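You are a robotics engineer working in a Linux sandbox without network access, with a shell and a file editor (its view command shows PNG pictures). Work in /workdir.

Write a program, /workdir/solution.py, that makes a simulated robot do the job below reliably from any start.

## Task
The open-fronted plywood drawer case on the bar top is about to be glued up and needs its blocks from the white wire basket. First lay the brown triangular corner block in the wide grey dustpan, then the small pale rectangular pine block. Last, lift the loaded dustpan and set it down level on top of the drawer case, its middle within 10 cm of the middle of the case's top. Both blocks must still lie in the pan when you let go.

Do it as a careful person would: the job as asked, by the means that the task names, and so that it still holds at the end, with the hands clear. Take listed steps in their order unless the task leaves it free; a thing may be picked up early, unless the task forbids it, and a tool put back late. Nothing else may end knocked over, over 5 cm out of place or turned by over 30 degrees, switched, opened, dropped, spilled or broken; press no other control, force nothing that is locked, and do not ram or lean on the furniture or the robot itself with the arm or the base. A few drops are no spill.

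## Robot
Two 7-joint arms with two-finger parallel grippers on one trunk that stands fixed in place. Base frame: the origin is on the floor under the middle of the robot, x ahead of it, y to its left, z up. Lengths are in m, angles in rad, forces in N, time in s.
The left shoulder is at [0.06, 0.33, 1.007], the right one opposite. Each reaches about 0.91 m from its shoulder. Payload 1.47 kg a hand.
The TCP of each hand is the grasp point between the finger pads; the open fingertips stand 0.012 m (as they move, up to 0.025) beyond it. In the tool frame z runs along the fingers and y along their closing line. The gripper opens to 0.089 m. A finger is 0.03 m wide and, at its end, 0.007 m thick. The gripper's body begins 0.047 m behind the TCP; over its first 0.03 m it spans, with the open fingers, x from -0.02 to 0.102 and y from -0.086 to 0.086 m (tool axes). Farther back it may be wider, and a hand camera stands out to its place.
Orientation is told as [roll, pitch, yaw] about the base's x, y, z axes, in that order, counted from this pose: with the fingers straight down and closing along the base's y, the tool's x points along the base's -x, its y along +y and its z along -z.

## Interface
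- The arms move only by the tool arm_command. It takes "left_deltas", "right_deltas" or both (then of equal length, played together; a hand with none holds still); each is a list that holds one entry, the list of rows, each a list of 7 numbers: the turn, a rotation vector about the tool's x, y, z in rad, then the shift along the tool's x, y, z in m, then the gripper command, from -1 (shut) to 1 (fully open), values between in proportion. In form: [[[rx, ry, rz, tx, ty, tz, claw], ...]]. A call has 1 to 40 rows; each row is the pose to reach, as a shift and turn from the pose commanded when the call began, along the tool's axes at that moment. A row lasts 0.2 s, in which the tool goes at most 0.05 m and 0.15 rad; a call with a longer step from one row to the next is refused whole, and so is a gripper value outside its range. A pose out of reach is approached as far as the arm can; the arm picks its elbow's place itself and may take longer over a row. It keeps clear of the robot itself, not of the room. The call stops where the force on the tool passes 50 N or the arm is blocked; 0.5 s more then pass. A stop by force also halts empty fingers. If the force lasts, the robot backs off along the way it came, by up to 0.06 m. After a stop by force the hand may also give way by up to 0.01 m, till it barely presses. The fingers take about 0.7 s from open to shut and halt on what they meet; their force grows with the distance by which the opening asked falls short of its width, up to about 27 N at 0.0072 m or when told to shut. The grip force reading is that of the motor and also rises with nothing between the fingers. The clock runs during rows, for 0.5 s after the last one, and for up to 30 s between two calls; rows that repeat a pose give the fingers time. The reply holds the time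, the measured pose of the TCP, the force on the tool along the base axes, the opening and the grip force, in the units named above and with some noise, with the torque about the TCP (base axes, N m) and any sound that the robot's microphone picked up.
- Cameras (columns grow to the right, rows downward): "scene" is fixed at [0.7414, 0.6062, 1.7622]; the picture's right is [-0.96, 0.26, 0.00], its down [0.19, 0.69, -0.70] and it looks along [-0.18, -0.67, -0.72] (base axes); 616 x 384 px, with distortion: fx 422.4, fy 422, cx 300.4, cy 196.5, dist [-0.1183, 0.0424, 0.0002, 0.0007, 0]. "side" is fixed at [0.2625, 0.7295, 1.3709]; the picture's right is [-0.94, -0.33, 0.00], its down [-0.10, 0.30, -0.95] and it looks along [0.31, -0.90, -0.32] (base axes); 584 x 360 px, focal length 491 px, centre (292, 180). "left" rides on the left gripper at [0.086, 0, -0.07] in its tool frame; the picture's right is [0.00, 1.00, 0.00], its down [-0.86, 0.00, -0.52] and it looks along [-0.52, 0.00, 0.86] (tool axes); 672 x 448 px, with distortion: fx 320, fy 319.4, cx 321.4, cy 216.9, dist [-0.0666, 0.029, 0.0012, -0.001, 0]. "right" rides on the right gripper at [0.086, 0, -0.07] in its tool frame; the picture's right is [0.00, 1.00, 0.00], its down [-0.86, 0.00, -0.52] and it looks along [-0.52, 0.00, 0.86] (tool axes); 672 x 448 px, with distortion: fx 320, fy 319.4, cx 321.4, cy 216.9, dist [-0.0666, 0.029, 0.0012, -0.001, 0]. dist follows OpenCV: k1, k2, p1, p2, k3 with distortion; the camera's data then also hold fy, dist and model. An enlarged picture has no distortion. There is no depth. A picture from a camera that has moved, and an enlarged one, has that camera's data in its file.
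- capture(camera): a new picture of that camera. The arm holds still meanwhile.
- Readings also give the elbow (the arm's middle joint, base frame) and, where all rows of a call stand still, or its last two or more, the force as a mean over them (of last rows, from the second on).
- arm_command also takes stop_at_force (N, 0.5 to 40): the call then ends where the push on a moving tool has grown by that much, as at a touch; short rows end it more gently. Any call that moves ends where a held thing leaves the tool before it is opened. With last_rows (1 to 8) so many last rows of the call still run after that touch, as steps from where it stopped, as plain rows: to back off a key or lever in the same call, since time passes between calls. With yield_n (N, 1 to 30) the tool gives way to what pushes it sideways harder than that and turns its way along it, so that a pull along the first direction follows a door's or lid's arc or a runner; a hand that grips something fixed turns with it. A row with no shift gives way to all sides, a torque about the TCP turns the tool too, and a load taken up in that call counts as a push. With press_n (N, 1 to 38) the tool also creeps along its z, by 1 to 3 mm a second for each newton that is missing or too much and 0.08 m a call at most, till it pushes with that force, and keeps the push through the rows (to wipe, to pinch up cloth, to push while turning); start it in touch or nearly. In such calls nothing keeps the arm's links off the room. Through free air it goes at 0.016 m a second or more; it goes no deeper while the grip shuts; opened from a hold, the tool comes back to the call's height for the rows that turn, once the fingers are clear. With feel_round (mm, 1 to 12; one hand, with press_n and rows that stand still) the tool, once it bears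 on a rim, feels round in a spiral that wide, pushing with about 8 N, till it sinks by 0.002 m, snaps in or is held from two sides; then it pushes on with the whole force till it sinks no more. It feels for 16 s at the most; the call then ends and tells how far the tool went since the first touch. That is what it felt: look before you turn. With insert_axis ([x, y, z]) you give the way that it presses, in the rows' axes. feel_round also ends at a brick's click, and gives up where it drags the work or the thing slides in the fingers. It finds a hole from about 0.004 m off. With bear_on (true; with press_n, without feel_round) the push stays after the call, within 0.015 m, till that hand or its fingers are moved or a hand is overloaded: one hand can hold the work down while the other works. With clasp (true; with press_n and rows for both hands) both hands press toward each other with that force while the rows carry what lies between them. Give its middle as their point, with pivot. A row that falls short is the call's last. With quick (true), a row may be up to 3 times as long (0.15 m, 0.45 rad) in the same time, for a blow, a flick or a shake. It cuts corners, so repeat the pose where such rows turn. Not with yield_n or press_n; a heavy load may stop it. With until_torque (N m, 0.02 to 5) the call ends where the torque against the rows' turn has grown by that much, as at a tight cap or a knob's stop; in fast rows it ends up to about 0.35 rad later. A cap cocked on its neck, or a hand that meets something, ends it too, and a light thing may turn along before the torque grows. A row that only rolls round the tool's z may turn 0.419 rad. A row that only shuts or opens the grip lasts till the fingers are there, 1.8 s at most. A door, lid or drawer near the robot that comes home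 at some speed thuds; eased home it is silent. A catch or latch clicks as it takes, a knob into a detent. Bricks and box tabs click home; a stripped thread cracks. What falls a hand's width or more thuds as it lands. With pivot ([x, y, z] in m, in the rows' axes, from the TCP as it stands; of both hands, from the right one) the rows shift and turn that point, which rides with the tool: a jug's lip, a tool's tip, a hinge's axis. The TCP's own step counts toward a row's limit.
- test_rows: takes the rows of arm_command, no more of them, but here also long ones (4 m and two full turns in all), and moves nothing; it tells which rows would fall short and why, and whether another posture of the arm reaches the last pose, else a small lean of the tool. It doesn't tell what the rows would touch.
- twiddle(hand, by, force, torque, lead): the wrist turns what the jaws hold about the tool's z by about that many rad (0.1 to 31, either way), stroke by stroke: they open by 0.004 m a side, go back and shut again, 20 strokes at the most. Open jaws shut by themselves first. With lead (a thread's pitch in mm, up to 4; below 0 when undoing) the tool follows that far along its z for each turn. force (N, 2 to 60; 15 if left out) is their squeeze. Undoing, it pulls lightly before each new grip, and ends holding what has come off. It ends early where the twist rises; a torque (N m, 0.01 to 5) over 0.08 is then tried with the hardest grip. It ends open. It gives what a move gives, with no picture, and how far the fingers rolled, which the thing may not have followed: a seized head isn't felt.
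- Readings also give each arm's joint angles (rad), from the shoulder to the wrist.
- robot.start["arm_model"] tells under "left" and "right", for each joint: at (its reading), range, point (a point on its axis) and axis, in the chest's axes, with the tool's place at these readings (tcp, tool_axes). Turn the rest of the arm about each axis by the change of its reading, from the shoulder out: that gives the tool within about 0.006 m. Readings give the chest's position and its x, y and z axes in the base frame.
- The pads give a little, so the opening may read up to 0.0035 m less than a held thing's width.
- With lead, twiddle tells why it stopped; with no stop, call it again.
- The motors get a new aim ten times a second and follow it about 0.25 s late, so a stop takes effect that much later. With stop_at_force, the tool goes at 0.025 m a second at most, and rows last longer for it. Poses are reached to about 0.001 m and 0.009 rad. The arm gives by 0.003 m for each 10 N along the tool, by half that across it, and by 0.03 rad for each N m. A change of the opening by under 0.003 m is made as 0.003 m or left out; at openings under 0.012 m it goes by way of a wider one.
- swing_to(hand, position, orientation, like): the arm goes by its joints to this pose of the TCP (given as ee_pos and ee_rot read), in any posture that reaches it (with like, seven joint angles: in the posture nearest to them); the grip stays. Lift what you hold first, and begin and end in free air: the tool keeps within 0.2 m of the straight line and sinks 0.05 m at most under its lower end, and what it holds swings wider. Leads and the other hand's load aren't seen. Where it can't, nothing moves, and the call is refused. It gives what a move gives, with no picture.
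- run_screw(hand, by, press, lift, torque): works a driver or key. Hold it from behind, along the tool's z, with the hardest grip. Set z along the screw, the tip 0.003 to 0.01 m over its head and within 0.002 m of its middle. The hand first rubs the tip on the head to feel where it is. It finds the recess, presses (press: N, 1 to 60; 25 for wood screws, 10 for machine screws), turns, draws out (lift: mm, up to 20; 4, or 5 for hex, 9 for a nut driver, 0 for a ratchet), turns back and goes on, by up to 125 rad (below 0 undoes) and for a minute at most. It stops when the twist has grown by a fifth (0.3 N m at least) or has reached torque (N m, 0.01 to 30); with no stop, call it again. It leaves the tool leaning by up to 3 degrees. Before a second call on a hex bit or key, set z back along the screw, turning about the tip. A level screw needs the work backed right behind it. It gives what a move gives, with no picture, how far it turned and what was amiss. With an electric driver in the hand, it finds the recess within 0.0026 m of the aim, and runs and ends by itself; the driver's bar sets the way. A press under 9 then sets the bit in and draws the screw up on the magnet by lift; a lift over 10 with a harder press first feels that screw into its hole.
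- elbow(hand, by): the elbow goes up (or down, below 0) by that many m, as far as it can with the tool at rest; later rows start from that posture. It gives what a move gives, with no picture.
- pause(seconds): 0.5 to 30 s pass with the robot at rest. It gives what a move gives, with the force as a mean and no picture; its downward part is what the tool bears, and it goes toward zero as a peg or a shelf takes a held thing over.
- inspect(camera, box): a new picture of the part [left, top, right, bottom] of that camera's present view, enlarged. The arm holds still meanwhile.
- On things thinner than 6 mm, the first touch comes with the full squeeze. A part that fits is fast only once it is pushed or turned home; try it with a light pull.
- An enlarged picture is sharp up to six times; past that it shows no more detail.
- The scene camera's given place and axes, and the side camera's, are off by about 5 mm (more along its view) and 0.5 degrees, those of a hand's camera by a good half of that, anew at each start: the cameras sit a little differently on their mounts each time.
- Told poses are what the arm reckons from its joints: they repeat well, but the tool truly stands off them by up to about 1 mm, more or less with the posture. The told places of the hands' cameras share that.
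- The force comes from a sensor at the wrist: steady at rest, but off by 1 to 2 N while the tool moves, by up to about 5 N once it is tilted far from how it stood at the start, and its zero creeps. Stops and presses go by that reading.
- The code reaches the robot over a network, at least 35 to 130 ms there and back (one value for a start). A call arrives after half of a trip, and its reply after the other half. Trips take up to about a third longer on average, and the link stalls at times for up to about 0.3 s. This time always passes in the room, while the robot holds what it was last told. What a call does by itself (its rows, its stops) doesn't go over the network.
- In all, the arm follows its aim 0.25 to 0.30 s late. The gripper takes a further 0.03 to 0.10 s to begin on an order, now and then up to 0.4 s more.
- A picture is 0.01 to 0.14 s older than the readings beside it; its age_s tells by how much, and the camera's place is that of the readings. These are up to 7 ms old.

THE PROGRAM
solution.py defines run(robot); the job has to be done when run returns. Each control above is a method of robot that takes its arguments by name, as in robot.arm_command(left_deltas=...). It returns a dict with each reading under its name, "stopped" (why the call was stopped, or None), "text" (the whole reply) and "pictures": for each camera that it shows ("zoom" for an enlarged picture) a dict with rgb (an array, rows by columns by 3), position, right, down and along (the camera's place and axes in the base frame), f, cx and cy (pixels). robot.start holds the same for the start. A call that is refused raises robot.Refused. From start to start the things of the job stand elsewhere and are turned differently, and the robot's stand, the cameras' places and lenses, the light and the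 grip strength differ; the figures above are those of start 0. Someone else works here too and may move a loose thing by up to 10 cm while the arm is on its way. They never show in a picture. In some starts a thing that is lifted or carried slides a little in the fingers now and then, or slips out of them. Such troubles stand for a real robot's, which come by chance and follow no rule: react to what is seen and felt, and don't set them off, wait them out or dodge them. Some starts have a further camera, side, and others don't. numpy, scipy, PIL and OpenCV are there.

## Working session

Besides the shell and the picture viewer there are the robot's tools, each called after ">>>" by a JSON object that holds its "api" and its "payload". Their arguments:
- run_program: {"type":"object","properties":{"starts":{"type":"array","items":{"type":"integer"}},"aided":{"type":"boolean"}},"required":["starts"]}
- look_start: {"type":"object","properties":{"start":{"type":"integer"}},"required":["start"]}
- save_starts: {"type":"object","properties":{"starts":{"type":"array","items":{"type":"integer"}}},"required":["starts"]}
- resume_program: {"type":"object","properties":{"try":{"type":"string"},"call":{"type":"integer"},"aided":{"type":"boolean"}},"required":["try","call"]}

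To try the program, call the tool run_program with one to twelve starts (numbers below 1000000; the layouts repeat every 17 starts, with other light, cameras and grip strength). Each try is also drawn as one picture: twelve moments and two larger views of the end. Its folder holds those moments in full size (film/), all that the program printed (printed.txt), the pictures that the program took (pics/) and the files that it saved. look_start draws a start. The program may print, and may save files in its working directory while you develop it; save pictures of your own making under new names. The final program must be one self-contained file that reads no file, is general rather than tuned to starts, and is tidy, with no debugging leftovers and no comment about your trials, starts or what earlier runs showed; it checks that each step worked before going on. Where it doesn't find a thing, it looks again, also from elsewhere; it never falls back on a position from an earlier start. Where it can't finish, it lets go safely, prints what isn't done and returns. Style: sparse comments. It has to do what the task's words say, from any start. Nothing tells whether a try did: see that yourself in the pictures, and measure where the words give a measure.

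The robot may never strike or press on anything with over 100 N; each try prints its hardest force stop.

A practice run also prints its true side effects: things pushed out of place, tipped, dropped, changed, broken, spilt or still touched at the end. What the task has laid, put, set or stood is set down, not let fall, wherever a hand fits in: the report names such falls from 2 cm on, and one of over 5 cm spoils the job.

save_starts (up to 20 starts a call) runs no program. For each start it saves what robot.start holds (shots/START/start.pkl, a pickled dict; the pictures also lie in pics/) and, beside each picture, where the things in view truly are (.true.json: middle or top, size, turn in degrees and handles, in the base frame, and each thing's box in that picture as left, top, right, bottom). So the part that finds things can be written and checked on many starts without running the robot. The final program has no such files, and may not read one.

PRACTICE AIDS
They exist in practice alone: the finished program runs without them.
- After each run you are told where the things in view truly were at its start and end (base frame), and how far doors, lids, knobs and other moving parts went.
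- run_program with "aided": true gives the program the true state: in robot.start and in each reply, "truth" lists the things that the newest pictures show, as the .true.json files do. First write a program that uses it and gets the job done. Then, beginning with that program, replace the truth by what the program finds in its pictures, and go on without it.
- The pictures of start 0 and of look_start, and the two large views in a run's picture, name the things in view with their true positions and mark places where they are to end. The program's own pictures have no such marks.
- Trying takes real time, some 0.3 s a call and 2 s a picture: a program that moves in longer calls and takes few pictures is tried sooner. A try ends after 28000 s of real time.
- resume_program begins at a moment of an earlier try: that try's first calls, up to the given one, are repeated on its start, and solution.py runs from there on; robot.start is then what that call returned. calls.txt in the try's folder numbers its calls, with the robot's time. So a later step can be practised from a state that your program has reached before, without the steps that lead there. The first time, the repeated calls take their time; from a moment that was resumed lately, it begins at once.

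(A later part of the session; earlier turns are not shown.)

```bash
cd /workdir; cat src/d_plan.py
```

```text
# ---------------------------------------------------------------- planning

@dataclass
class Grip:
    name: str
    pose: np.ndarray        # the tool in the frame of the thing
    width: float
    opening: float
    cost: float = 0.0
    side: int = 0           # side of the pan's handle on which the back wall is pinched


@dataclass
class Plan:
    cost: float
    arm: Arm
    grip: Grip
    goal: np.ndarray        # where the thing goes


def cheapest(plans):
    return min((p for p in plans if p and np.isfinite(p.cost)), key=lambda p: p.cost, default=None)


def best_few(costs, count):
    return np.argsort(costs)[:min(np.isfinite(costs).sum(), count)]


def tight(room, least, ample):
    return np.where(room < least, np.inf, 100 * np.maximum(ample - room, 0))


def yaw_apart(a, b):
    return abs(wrap(yaw_of(a) - yaw_of(b)))


def middle_in(poses, name, holder):
    return moved(np.linalg.inv(poses[holder]) @ poses[name], OUTLINE[name]).mean(0)


def within(poses, name, holder):
    return name in poses and holder in poses and outside(OUTLINE[holder], middle_in(poses, name, holder)) < 0


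def load_of(poses):
    return [name for name in (CORNER, PINE) if within(poses, name, PAN)]


def block_grips(name):
    grips = []
    for flip, tilt in product((0, np.pi), np.radians(np.arange(-25, 26, 5))):
        drop = fingertip(GRIP_WIDTH[name]) * np.cos(tilt) + 0.015 * abs(np.sin(tilt))
        if name == CORNER:
            # One pad lies on the long side, the other on the right-angled edge.
            options = [(tool_pose((-0.025, -0.025, drop + 0.004), flip - np.pi / 4, tilt), 2 * abs(tilt))]
        else:
            options = [(tool_pose((x, 0, drop + 0.002), flip, tilt), 3 * abs(tilt) + 15 * abs(x))
                       for x in np.arange(-0.035, 0.036, 0.005)]
        grips += [Grip(name, pose, GRIP_WIDTH[name], OPENING[name], cost) for pose, cost in options]
    return grips


def pan_grips():
    """A plain pinch lets the pan swing down, so every grip here braces it by its shape."""
    # The fingertips bear on the back wall and the palm on the handle.
    grips = [Grip(PAN, tool_pose((PAN_BACK - 0.026, 0, 0.04), 0, np.pi / 4), 2 * HANDLE_RADIUS, 0.04)]
    # The pads lie flat on the back wall, leaning in under the handle.
    for side, tilt in product((-1, 1), np.radians(np.arange(10, 41, 5))):
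        z = 0.007 + fingertip(0) * np.cos(tilt) + 0.015 * np.sin(tilt)
        y = (HANDLE_RADIUS + 0.02) / np.cos(tilt) - (HANDLE_AXIS - z) * np.tan(tilt)
        pose = tool_pose((PAN_BACK + 0.0015, side * y, z), -side * np.pi / 2, tilt)
        grips.append(Grip(PAN, pose, 0.003, 0.028, WALL_COST, side))
    return grips


WALL_COST = 1.0


def backed_off(tools):
    return tools @ frame(z=-0.06)


def hover_height(poses, name):
    return BAR + BASKET_TOP + 0.045 if within(poses, name, BASKET) else poses[name][2, 3] + 0.11


def spots_in_pan(poses, name, side):
    """Places for a block (pan frame) and their costs; the heavy block goes to the given side."""
    spots = np.array([frame(x, y, PAN_FLOOR, yaw) for x, y, yaw in product(
        np.arange(0.01, 0.111, 0.01), np.arange(-0.1, 0.101, 0.01), np.radians(np.arange(0, 360, 15)))])
    corners = moved(spots, OUTLINE[name])
    middle = corners.mean(1)
    fits = outside(box(-0.012, PAN_STRIP + 0.005, 0.016 - PAN_SIDE, PAN_SIDE - 0.016), corners).max(1) < 0
    if name == CORNER:
        fits &= (side * corners[..., 1]).min(1) > -0.02
    for other in set(load_of(poses)) - {name}:
        taken = moved(np.linalg.inv(poses[PAN]) @ poses[other], OUTLINE[other])
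        fits &= outside(taken, moved(spots, along_edges(OUTLINE[name], 0.01))).min(1) > 0.012
    costs = 8 * middle[:, 0] + (10 * abs(side * middle[:, 1] - 0.055) if name == CORNER else 0)
    return spots[fits], costs[fits]


def plan_lay(arm, poses, grip, spots):
    """The best place in the pan for a block that is held with this grip."""
    goals, costs = poses[PAN] @ spots[0], spots[1]
    tools = goals @ grip.pose
    costs = costs + arm.strain(tools, raised(tools, 0.075))
    best = best_few(costs, 400)
    if not len(best):
        return None
    others = solids(poses, set(poses) - {grip.name})
    costs = costs[best] + tight(arm.room(tools[best], grip.opening, others), 0.005, 0.014)
    return cheapest([Plan(costs.min(), arm, grip, goals[best[costs.argmin()]])])


def plan_load(arms, poses, name, side):
    """The best arm, grip and place for bringing a block into the pan."""
    grips = block_grips(name)
    tools = poses[name] @ np.array([grip.pose for grip in grips])
    others = solids(poses, set(poses) - {name})
    spots = spots_in_pan(poses, name, side)
    plans = []
    for arm in arms:
        costs = (tight(arm.room(tools, OPENING[name], others), 0.002, 0.015) * 2 + [grip.cost for grip in grips]
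                 + arm.strain(tools, at_height(tools, hover_height(poses, name))))
        for i in best_few(costs, 24):
            plan = plan_lay(arm, poses, grips[i], spots)
            if plan:
                plan.cost += costs[i]
                plans.append(plan)
    return cheapest(plans)


def pan_rim(step):
    return np.vstack([along_edges(OUTLINE[PAN], step), along_edges(HANDLE, step)])


def carry_height(poses, goal):
    """Height for the pan's underside that clears whatever lies on its way."""
    start = poses[PAN]
    places = np.linspace(start[:3, 3], goal[:3, 3], 12)
    yaws = np.linspace(0, wrap(yaw_of(goal) - yaw_of(start)), 12) + yaw_of(start)
    swept = moved(np.array([frame(*place, yaw) for place, yaw in zip(places, yaws)]), pan_rim(0.02))
    height = max(start[2, 3], goal[2, 3]) + 0.03
    for name, top, margin in ((CASE, CASE_HEIGHT + SCREW_HEIGHT, 0.015), (BASKET, BASKET_TOP, 0.03)):
        if name in poses and outside(moved(poses[name], OUTLINE[name]), swept).min() < margin:
            height = max(height, BAR + top + 0.025)
    return height


def plan_set_down(arm, poses, grip, goals, costs):
    """The best of the goals for the pan when it is held with this grip."""
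    tool, ends = poses[PAN] @ grip.pose, goals @ grip.pose
    costs = (costs + tight(arm.room(ends, grip.opening, solids(poses, [BASKET, CASE])), 0.004, 0.004)
             + arm.strain(ends, raised(ends, 0.05), backed_off(ends)) + 0.3 * yaw_apart(ends, tool))
    for i in best_few(costs, 5):
        height = carry_height(poses, goals[i]) + grip.pose[2, 3]
        way = arm.between(at_height(tool, height), at_height(ends[i], height), np.linspace(0, 1, 7))
        if np.isfinite(arm.strain(*way)):
            return Plan(costs[i], arm, grip, goals[i])
    return None


def plan_carry(arms, poses, goals, goal_costs):
    """The best arm, grip and goal for carrying the pan."""
    load = load_of(poses)
    heavy_side = np.sign(middle_in(poses, CORNER, PAN)[1]) if CORNER in load else 0
    plans = []
    for arm, grip in product(arms, pan_grips()):
        tool = poses[PAN] @ grip.pose
        tools = np.array([tool, backed_off(tool)])
        room = min(arm.room(tools, grip.opening, solids(poses, [BASKET, CASE])).min() - 0.008,
                   arm.room(tool, grip.opening, solids(poses, load)) + 0.01)
        cost = grip.cost + tight(room, 0.002, 0.015) + arm.strain(*tools)
        if np.isfinite(cost) and grip.side * heavy_side >= 0:
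            plans.append(plan_set_down(arm, poses, grip, goals, goal_costs + cost))
    return cheapest(plans)


def spots_on_case(case):
    """Places for the pan on the case, near the middle and clear of the screws, and their costs."""
    spots, costs = [], []
    for yaw, x, y in product(np.radians(np.arange(0, 360, 10)), (-0.03, -0.015, 0, 0.015, 0.03), np.arange(-0.04, 0.041, 0.01)):
        spot = frame(x, y, CASE_HEIGHT, yaw) @ frame(x=-0.04)
        body = moved(spot, OUTLINE[PAN])
        if max(np.linalg.norm(spot[:2, 3]), np.linalg.norm(body.mean(0))) < 0.062 and abs(body[:, 0]).max() < 0.16:
            spots.append(case @ spot)
            costs.append(30 * np.hypot(x, y) + abs(np.sin(2 * yaw)))
    return np.array(spots), np.array(costs)


def plan_rest(arms, poses, blocks):
    """Cost of loading these blocks and delivering the pan from where it is; side for the heavy block."""
    best = (np.inf, 0)
    goals = spots_on_case(poses[CASE])
    for side in (-1, 1) if CORNER in blocks else (0,):
        cost, future = 0.0, dict(poses)
        for name in blocks:
            plan = plan_load(arms, future, name, side)
            if not plan:
                break
            cost, future[name] = cost + plan.cost, plan.goal
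        else:
            delivery = plan_carry(arms, future, *goals)
            best = min(best, (cost + delivery.cost, side)) if delivery else best
    return best


def with_pan_at(poses, goal):
    shift = goal @ np.linalg.inv(poses[PAN])
    riders = [PAN] + load_of(poses)
    return {name: shift @ pose if name in riders else pose for name, pose in poses.items()}


def plan_shift(arms, poses, blocks, clutter):
    """Move the pan to a bare spot on the bar from which the rest of the job is in reach."""
    pan = poses[PAN]
    spots = np.array([frame(pan[0, 3] + x, pan[1, 3] + y, BAR, yaw_of(pan) + turn) for x, y, turn in product(
        np.arange(-0.16, 0.161, 0.02), np.arange(-0.4, 0.401, 0.02), np.radians(np.arange(-120, 121, 15)))])
    body = moved(spots, OUTLINE[PAN]).mean(1)
    targets = [poses[name][:2, 3] for name in blocks] or [poses[CASE][:2, 3]]
    shoulder = min((arm.shoulder[:2] for arm in arms), key=lambda s: max(np.linalg.norm(t - s) for t in targets))
    costs = (np.linalg.norm(spots[:, :2, 3] - pan[:2, 3], axis=1) + 0.1 * yaw_apart(spots, pan)
             + 4 * np.maximum(np.linalg.norm(body - shoulder, axis=1) - 0.62, 0))
    rim = moved(spots, pan_rim(0.03))
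    for name in set(poses) - {PAN, *load_of(poses)}:
        costs[outside(moved(poses[name], OUTLINE[name]), rim).min(1) < (0.05 if name == BASKET else 0.03)] = np.inf
    tried = []
    for i in best_few(costs, len(costs)):
        if any(apart(spots[i], t)[0] < 0.05 and apart(spots[i], t)[1] < 0.3 for t in tried):
            continue
        if (outside(moved(spots[i], OUTLINE[PAN]), clutter) < 0.01).any():
            continue
        plan = plan_carry(arms, poses, spots[i][None], 0.0)
        if plan and np.isfinite(plan_rest(arms, with_pan_at(poses, spots[i]), blocks)[0]):
            return plan
        tried.append(spots[i])
        if len(tried) >= 25:
            break
    return None
```

```bash
cd /workdir; cat dev/offplan.py; cat dev/cam.py; cat dev/base.py; cat dev/mm.py dev/mont.py
```

```text
import sys, time, pickle, json, glob, types
import numpy as np
src=''.join(open(f'/workdir/src/{n}.py').read() for n in ('a_geometry','c_arm','d_plan'))
exec(src)
NAMES={'corner block':CORNER,'pine block':PINE,'dustpan':PAN,'freezer basket':BASKET,'plywood drawer case':CASE}
def true_poses(things):
    return {NAMES[t['name']]:frame(t['centre'][0],t['centre'][1],t['foot_top_z'][0],np.radians(t['yaw'])) for t in things if t['name'] in NAMES}
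def d(p):
    if p is None: return None
    return f"{p.arm.name} cost {p.cost:.2f} grip {np.round(p.grip.pose[:3,3],3)} {np.round(np.degrees(tool_angles(p.grip.pose)))} goal {np.round(p.goal[:3,3],3)} {np.degrees(yaw_of(p.goal)):.0f}"
for s in [0,1,2,3,4,5,6,7,8,9,10,12,13,14,15,16]:
    st=pickle.load(open(f'shots/{s}/start.pkl','rb')); P={}
    for f in glob.glob(f'shots/{s}/pics/*.true.json'): P.update(true_poses(json.load(open(f))['things']))
    if BASKET not in P: P[BASKET]=frame(0.45,0.56,BAR)
    rb=types.SimpleNamespace(start=st); arms=[Arm(rb,h,st) for h in HANDS]
    t=time.time(); c,side=plan_rest(arms,P,[CORNER,PINE]); print('==',s,round(float(c),2),side,round(time.time()-t,2))
    if not np.isfinite(c):
        edge=P[BASKET][0,3]-0.15
        cl=np.array([[edge,y] for y in np.arange(-1,1,0.01)])
        t=time.time(); p=plan_shift(arms,P,[CORNER,PINE],cl); print('  shift',np.round(P[PAN][:2,3],3),round(np.degrees(yaw_of(P[PAN]))),d(p),round(time.time()-t,2))
        if not p: continue
        P=with_pan_at(P,p.goal); c,side=plan_rest(arms,P,[CORNER,PINE])
    for n in (CORNER,PINE):
        p=plan_load(arms,P,n,side); print('  ',n,d(p)); P[n]=p.goal
    print('   deliver',d(plan_carry(arms,P,*spots_on_case(P[CASE]))))
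import pickle, numpy as np, cv2
def load(f):
    d=pickle.load(open(f,'rb')); return list(d['pictures'].values())[0]
def proj(p,X):
    X=np.asarray(X,float)-p['position']
    z=X@p['along']; x=X@p['right']/z; y=X@p['down']/z
    k1,k2,p1,p2,k3=p.get('dist',np.zeros(5)); r2=x*x+y*y; g=1+k1*r2+k2*r2*r2+k3*r2**3
    xd=x*g+2*p1*x*y+p2*(r2+2*x*x); yd=y*g+p1*(r2+2*y*y)+2*p2*x*y
    return np.stack([p['f']*xd+p['cx'],p.get('fy',p['f'])*yd+p['cy']],-1)
def ray(p,uv):
    K=np.array([[p['f'],0,p['cx']],[0,p.get('fy',p['f']),p['cy']],[0,0,1]])
    n=cv2.undistortPoints(np.array(uv,float).reshape(1,1,2),K,np.array(p.get('dist',np.zeros(5)),float)).ravel()
    d=n[0]*p['right']+n[1]*p['down']+p['along']; return d/np.linalg.norm(d)
def hit(p,uv,z):
    d=ray(p,uv); return p['position']+d*(z-p['position'][2])/d[2]
def tri(obs):
    A=np.zeros((3,3)); b=np.zeros(3)
    for p,uv in obs:
        d=ray(p,uv); M=np.eye(3)-np.outer(d,d); A+=M; b+=M@p['position']
    X=np.linalg.solve(A,b); return X,[np.round(proj(p,X)-uv,1) for p,uv in obs]
def rect(p,o,ex,ey,rx,ry,res=0.0005,grid=0.02):
    xs=np.arange(rx[0],rx[1],res); ys=np.arange(ry[1],ry[0],-res)
    X=np.array(o)+xs[None,:,None]*np.array(ex)+ys[:,None,None]*np.array(ey)
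    uv=proj(p,X).astype(np.float32); im=cv2.remap(p['rgb'][:,:,::-1].copy(),uv[...,0],uv[...,1],cv2.INTER_CUBIC)
    if grid:
        for g in np.arange(np.ceil(rx[0]/grid),rx[1]/grid):
            x=int(round((g*grid-rx[0])/res)); cv2.putText(im,f'{g*grid*1000:.0f}',(x-8,12),0,0.33,(255,0,0),1)
            for h in np.arange(np.ceil(ry[0]/grid),ry[1]/grid):
                y=int(round((ry[1]-h*grid)/res)); cv2.circle(im,(x,y),1,(0,0,255),-1); cv2.putText(im,f'{h*grid*1000:.0f}',(0,y+4),0,0.33,(255,0,0),1)
    return im
import pickle, numpy as np, cv2
from scipy.spatial.transform import Rotation as Rot
DOWN=np.diag([-1.,1,-1])
class B:
    def __init__(s,robot):
        s.r=robot; s.st=robot.start; s.n=0; s.claw={'left':1.,'right':1.}; s.log=[]
    def pose(s,h):
        return np.array(s.st[h+'_ee_pos']), Rot.from_euler('xyz',s.st[h+'_ee_rot']).as_matrix()@DOWN
    def take(s,r):
        if 'left_ee_pos' in r or 'right_ee_pos' in r: s.st={**s.st,**r}
        return r
    def rows(s,h,way,step=0.04,turn=0.12):
        p0,R0=s.pose(h); rows=[]; p,R=p0,R0
        for q,Q in way:
            q=np.array(q,float); rv=Rot.from_matrix(R.T@Q).as_rotvec()
            n=int(max(1,np.ceil(max(np.linalg.norm(q-p)/step,np.linalg.norm(rv)/turn))))
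            for i in range(1,n+1):
                pi=p+(q-p)*i/n; Ri=R@Rot.from_rotvec(rv*i/n).as_matrix()
                rows.append([*Rot.from_matrix(R0.T@Ri).as_rotvec(),*(R0.T@(pi-p0)),s.claw[h]])
            p,R=q,Q
        return [[float(v) for v in r] for r in rows]
    def go(s,h,way,step=0.04,turn=0.12,hold=0,**k):
        rows=s.rows(h,way,step,turn); rows+= [rows[-1]]*hold
        r=s.take(s.r.arm_command(**{h+'_deltas':[rows]},**k))
        p,R=s.pose(h)
        print('go',h,np.round(way[-1][0],3),'->',p,'angerr',round(np.linalg.norm(Rot.from_matrix(R.T@way[-1][1]).as_rotvec()),3),r['stopped'],'t',r['t'],'q',r[h+'_joint angles'],'F',r[h+'_contact_force'],'T',r[h+'_wrist_torque'],'gap',r[h+'_finger_gap'],r[h+'_gripper_force'],list(r.get('pictures',{})))
        return r
    def grip(s,h,c):
        s.claw[h]=c
        r=s.take(s.r.arm_command(**{h+'_deltas':[[[0,0,0,0,0,0,c]]]}))
        print('grip',r[h+'_finger_gap'],r[h+'_gripper_force'],r[h+'_contact_force'],r['stopped'],r['t'])
        return r
    def save(s,r,name):
        pickle.dump(r,open(f'{name}.pkl','wb'))
    def cap(s,cam,name):
        r=s.take(s.r.capture(camera=cam)); s.save(r,name); return r
    def zoom(s,cam,box,name):
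        r=s.take(s.r.inspect(camera=cam,box=[int(b) for b in box])); s.save(r,name); return r
def ori(yaw,tilt=0,roll=0):
    # yaw: heading of the camera side (deg); tilt: fingers point toward the camera side
    return Rot.from_euler('ZYX',[yaw,-tilt,roll],degrees=True).as_matrix()@np.diag([1.,-1,-1])
def truth(b,cam='scene'):
    r=b.take(b.r.capture(camera=cam)); T={t['name']:t for t in r['truth']}
    for n in ('dustpan',):
        if n in T: print('   T',n,T[n]['centre'],T[n]['yaw'],T[n]['tilt'],T[n]['foot_top_z'])
    return T
def fr(t,x,y,z=None):
    a=np.radians(t['yaw']); c=np.array(t['centre'],float)
    p=c+[x*np.cos(a)-y*np.sin(a),x*np.sin(a)+y*np.cos(a),0]
    if z is not None: p[2]=z
    return p
def claw(w): return w/0.0887*2-1
def up(p,z): return np.array([p[0],p[1],z])
import sys, cv2
sys.path.insert(0,'/workdir/dev')
from mont import mont
cols=int(sys.argv[1]); w=int(sys.argv[2]); h=int(sys.argv[3]); fs=sys.argv[4:]
cv2.imwrite('/workdir/dev/m1.png',mont([cv2.imread(f) for f in fs],cols,w,h,[f.split('/')[-1][:-4] for f in fs]))
import pickle, os, sys, numpy as np, cv2
def mont(ims, cols, w, h, labels=None):
    rows=(len(ims)+cols-1)//cols
    M=np.zeros((rows*h,cols*w,3),np.uint8)
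    for i,im in enumerate(ims):
        s=min(w/im.shape[1],h/im.shape[0])
        im=cv2.resize(im,(int(im.shape[1]*s),int(im.shape[0]*s)),interpolation=cv2.INTER_AREA if s<1 else cv2.INTER_CUBIC)
        im=im.copy()
        if labels: cv2.putText(im,str(labels[i]),(4,18),0,0.6,(0,0,255),2)
        M[i//cols*h:i//cols*h+im.shape[0],i%cols*w:i%cols*w+im.shape[1]]=im
    return M
if __name__=='__main__':
    cam=sys.argv[1]; out=sys.argv[2]; ss=[int(a) for a in sys.argv[3:]]
    ims=[]
    for s in ss:
        d=pickle.load(open(f'shots/{s}/start.pkl','rb'))
        ims.append(d['pictures'][cam]['rgb'][:,:,::-1] if cam in d['pictures'] else np.zeros((10,10,3),np.uint8))
    cv2.imwrite(out,mont(ims,3,640,420,ss))
```

```bash
cd /workdir; python3 dev/mont.py scene dev/m2.png 0 1 2 3 5 6 7 8 9; ls runs/002_start0 runs/003_start4 runs/003_start4/pics | head -120
```

```text
runs/002_start0:
c0.pkl
c1.pkl
c2.pkl
c2z.pkl
calls.txt
film
film.png
pics
printed.txt
r1.pkl
r1z.pkl
r2.pkl
r2z.pkl
r3.pkl
solution.py
z_scene.pkl
z_scene_case.pkl
z_scene_pan.pkl
z_side.pkl
z_side2.pkl
z_side3.pkl
z_side_basket.pkl
z_side_pan.pkl

runs/003_start4:
a1.pkl
a2.pkl
a3.pkl
a4.pkl
a5.pkl
a6.pkl
b1.pkl
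b2.pkl
b4.pkl
b5.pkl
b6.pkl
calls.txt
film
film.png
p1.pkl
p2.pkl
p3.pkl
p4.pkl
p5.pkl
p6.pkl
p7.pkl
pics
printed.txt
s4.pkl
s5.pkl
solution.py

runs/003_start4/pics:
000_left.json
000_left.png
000_right.json
000_right.png
000_scene.json
000_scene.png
000_side.json
000_side.png
001_scene.json
001_scene.png
006_left.json
006_left.png
009_left.json
009_left.png
011_left.json
011_left.png
013_scene.json
013_scene.png
014_left.json
014_left.png
016_scene.json
016_scene.png
017_left.json
017_left.png
019_scene.json
019_scene.png
020_left.json
020_left.png
022_scene.json
022_scene.png
024_scene.json
024_scene.png
028_left.json
028_left.png
030_left.json
030_left.png
034_scene.json
034_scene.png
035_left.json
035_left.png
037_scene.json
037_scene.png
038_left.json
038_left.png
040_scene.json
040_scene.png
041_left.json
041_left.png
043_scene.json
043_scene.png
045_scene.json
045_scene.png
048_left.json
048_left.png
053_scene.json
053_scene.png
054_left.json
054_left.png
056_scene.json
056_scene.png
057_left.json
057_left.png
059_scene.json
059_scene.png
060_left.json
060_left.png
```

View /workdir/dev/m2.png

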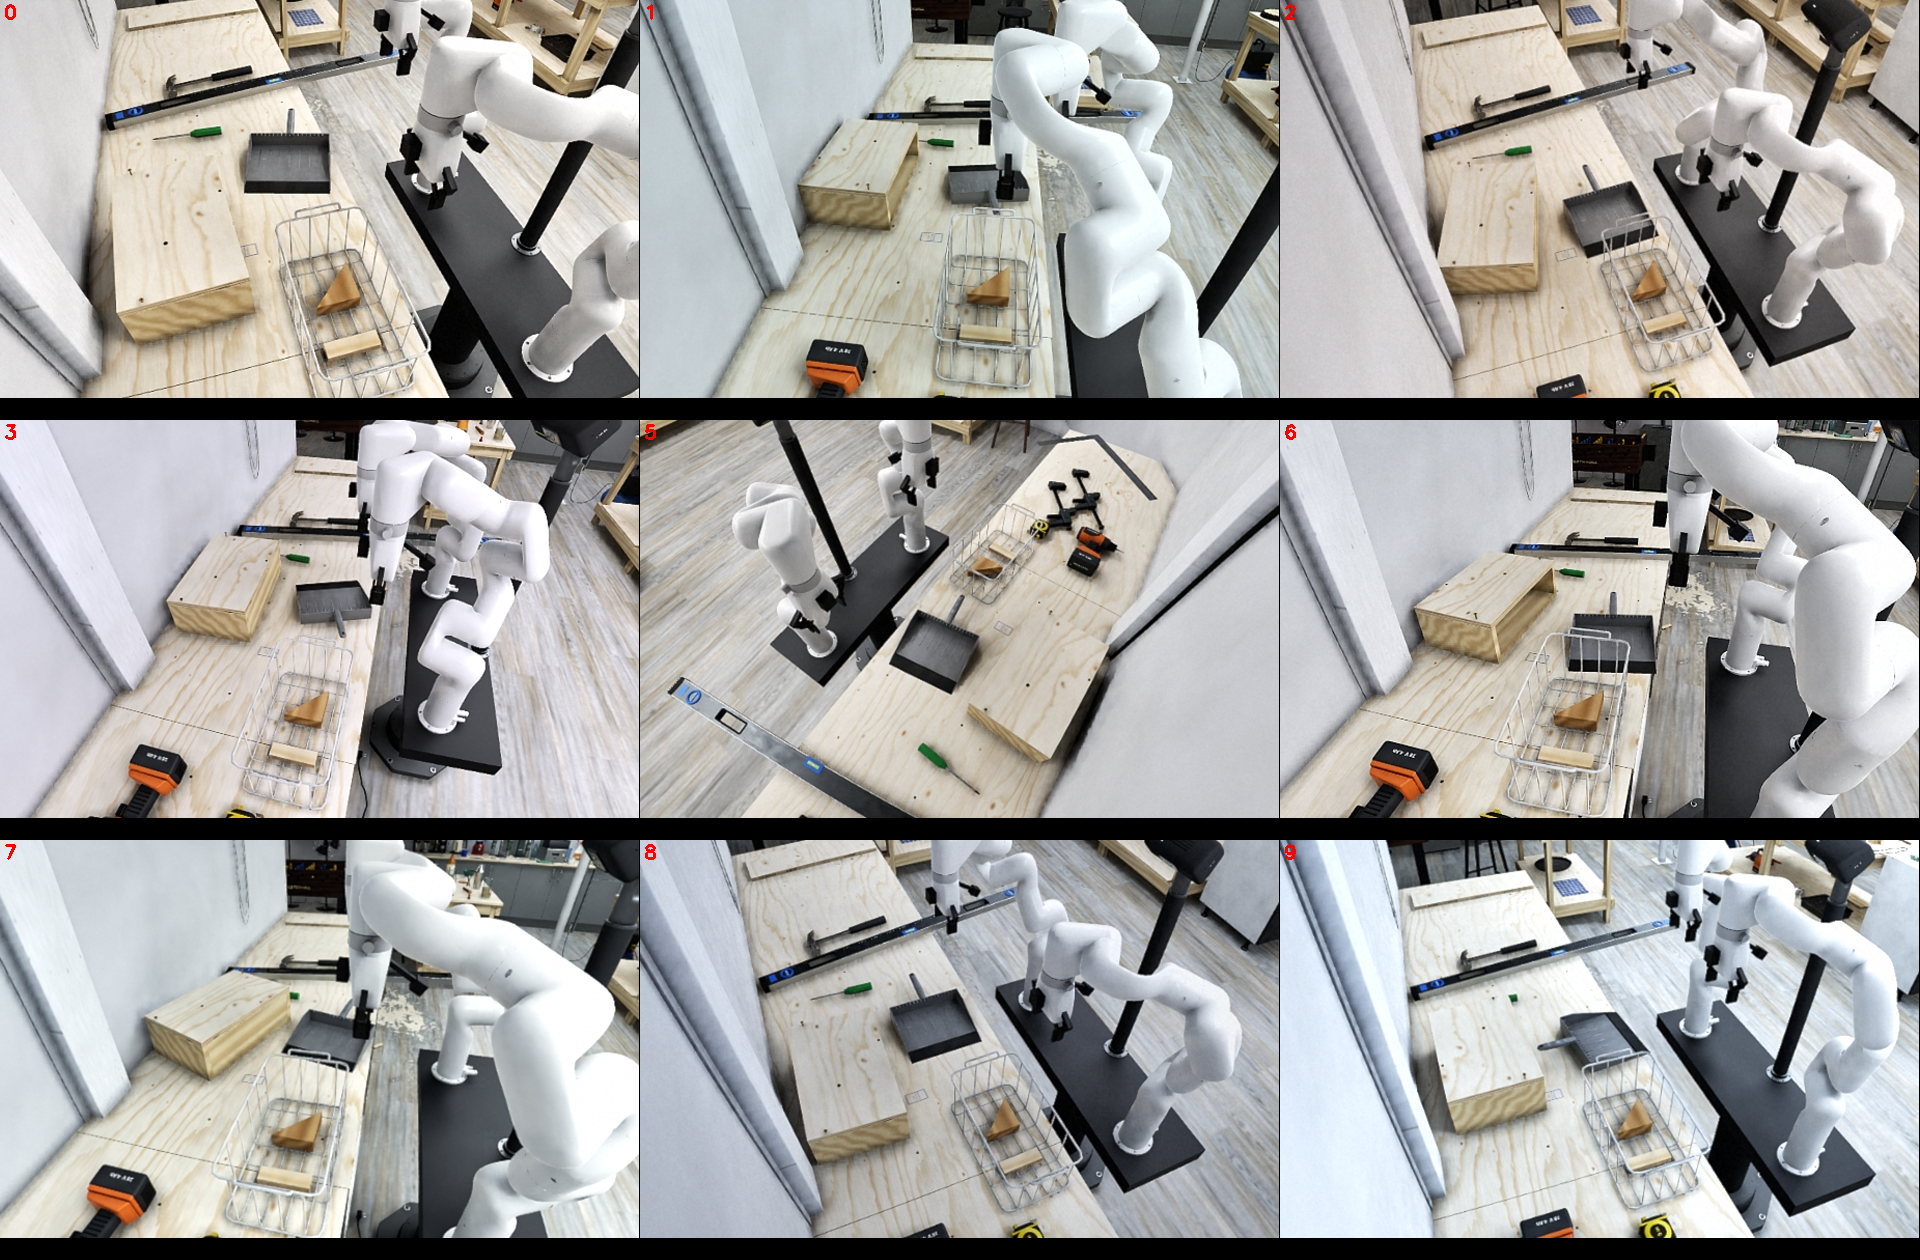

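```bash
cd /workdir; ls runs/002_start0/pics; python3 dev/mm.py 3 640 427 $(ls runs/002_start0/pics/*_left.png | head -4) runs/003_start4/pics/0{06,09,11,14,17,20,48,54}_left.png
```

```text
000_left.json
000_left.png
000_right.json
000_right.png
000_scene.json
000_scene.png
000_side.json
000_side.png
001_zoom.json
001_zoom.png
002_zoom.json
002_zoom.png
003_left.json
003_left.png
006_zoom.json
006_zoom.png
007_left.json
007_left.png
010_left.json
010_left.png
011_zoom.json
011_zoom.png
012_zoom.json
012_zoom.png
015_right.json
015_right.png
016_zoom.json
016_zoom.png
018_right.json
018_right.png
019_zoom.json
019_zoom.png
021_right.json
021_right.png
022_zoom.json
022_zoom.png
023_zoom.json
023_zoom.png
024_zoom.json
024_zoom.png
025_zoom.json
025_zoom.png
```

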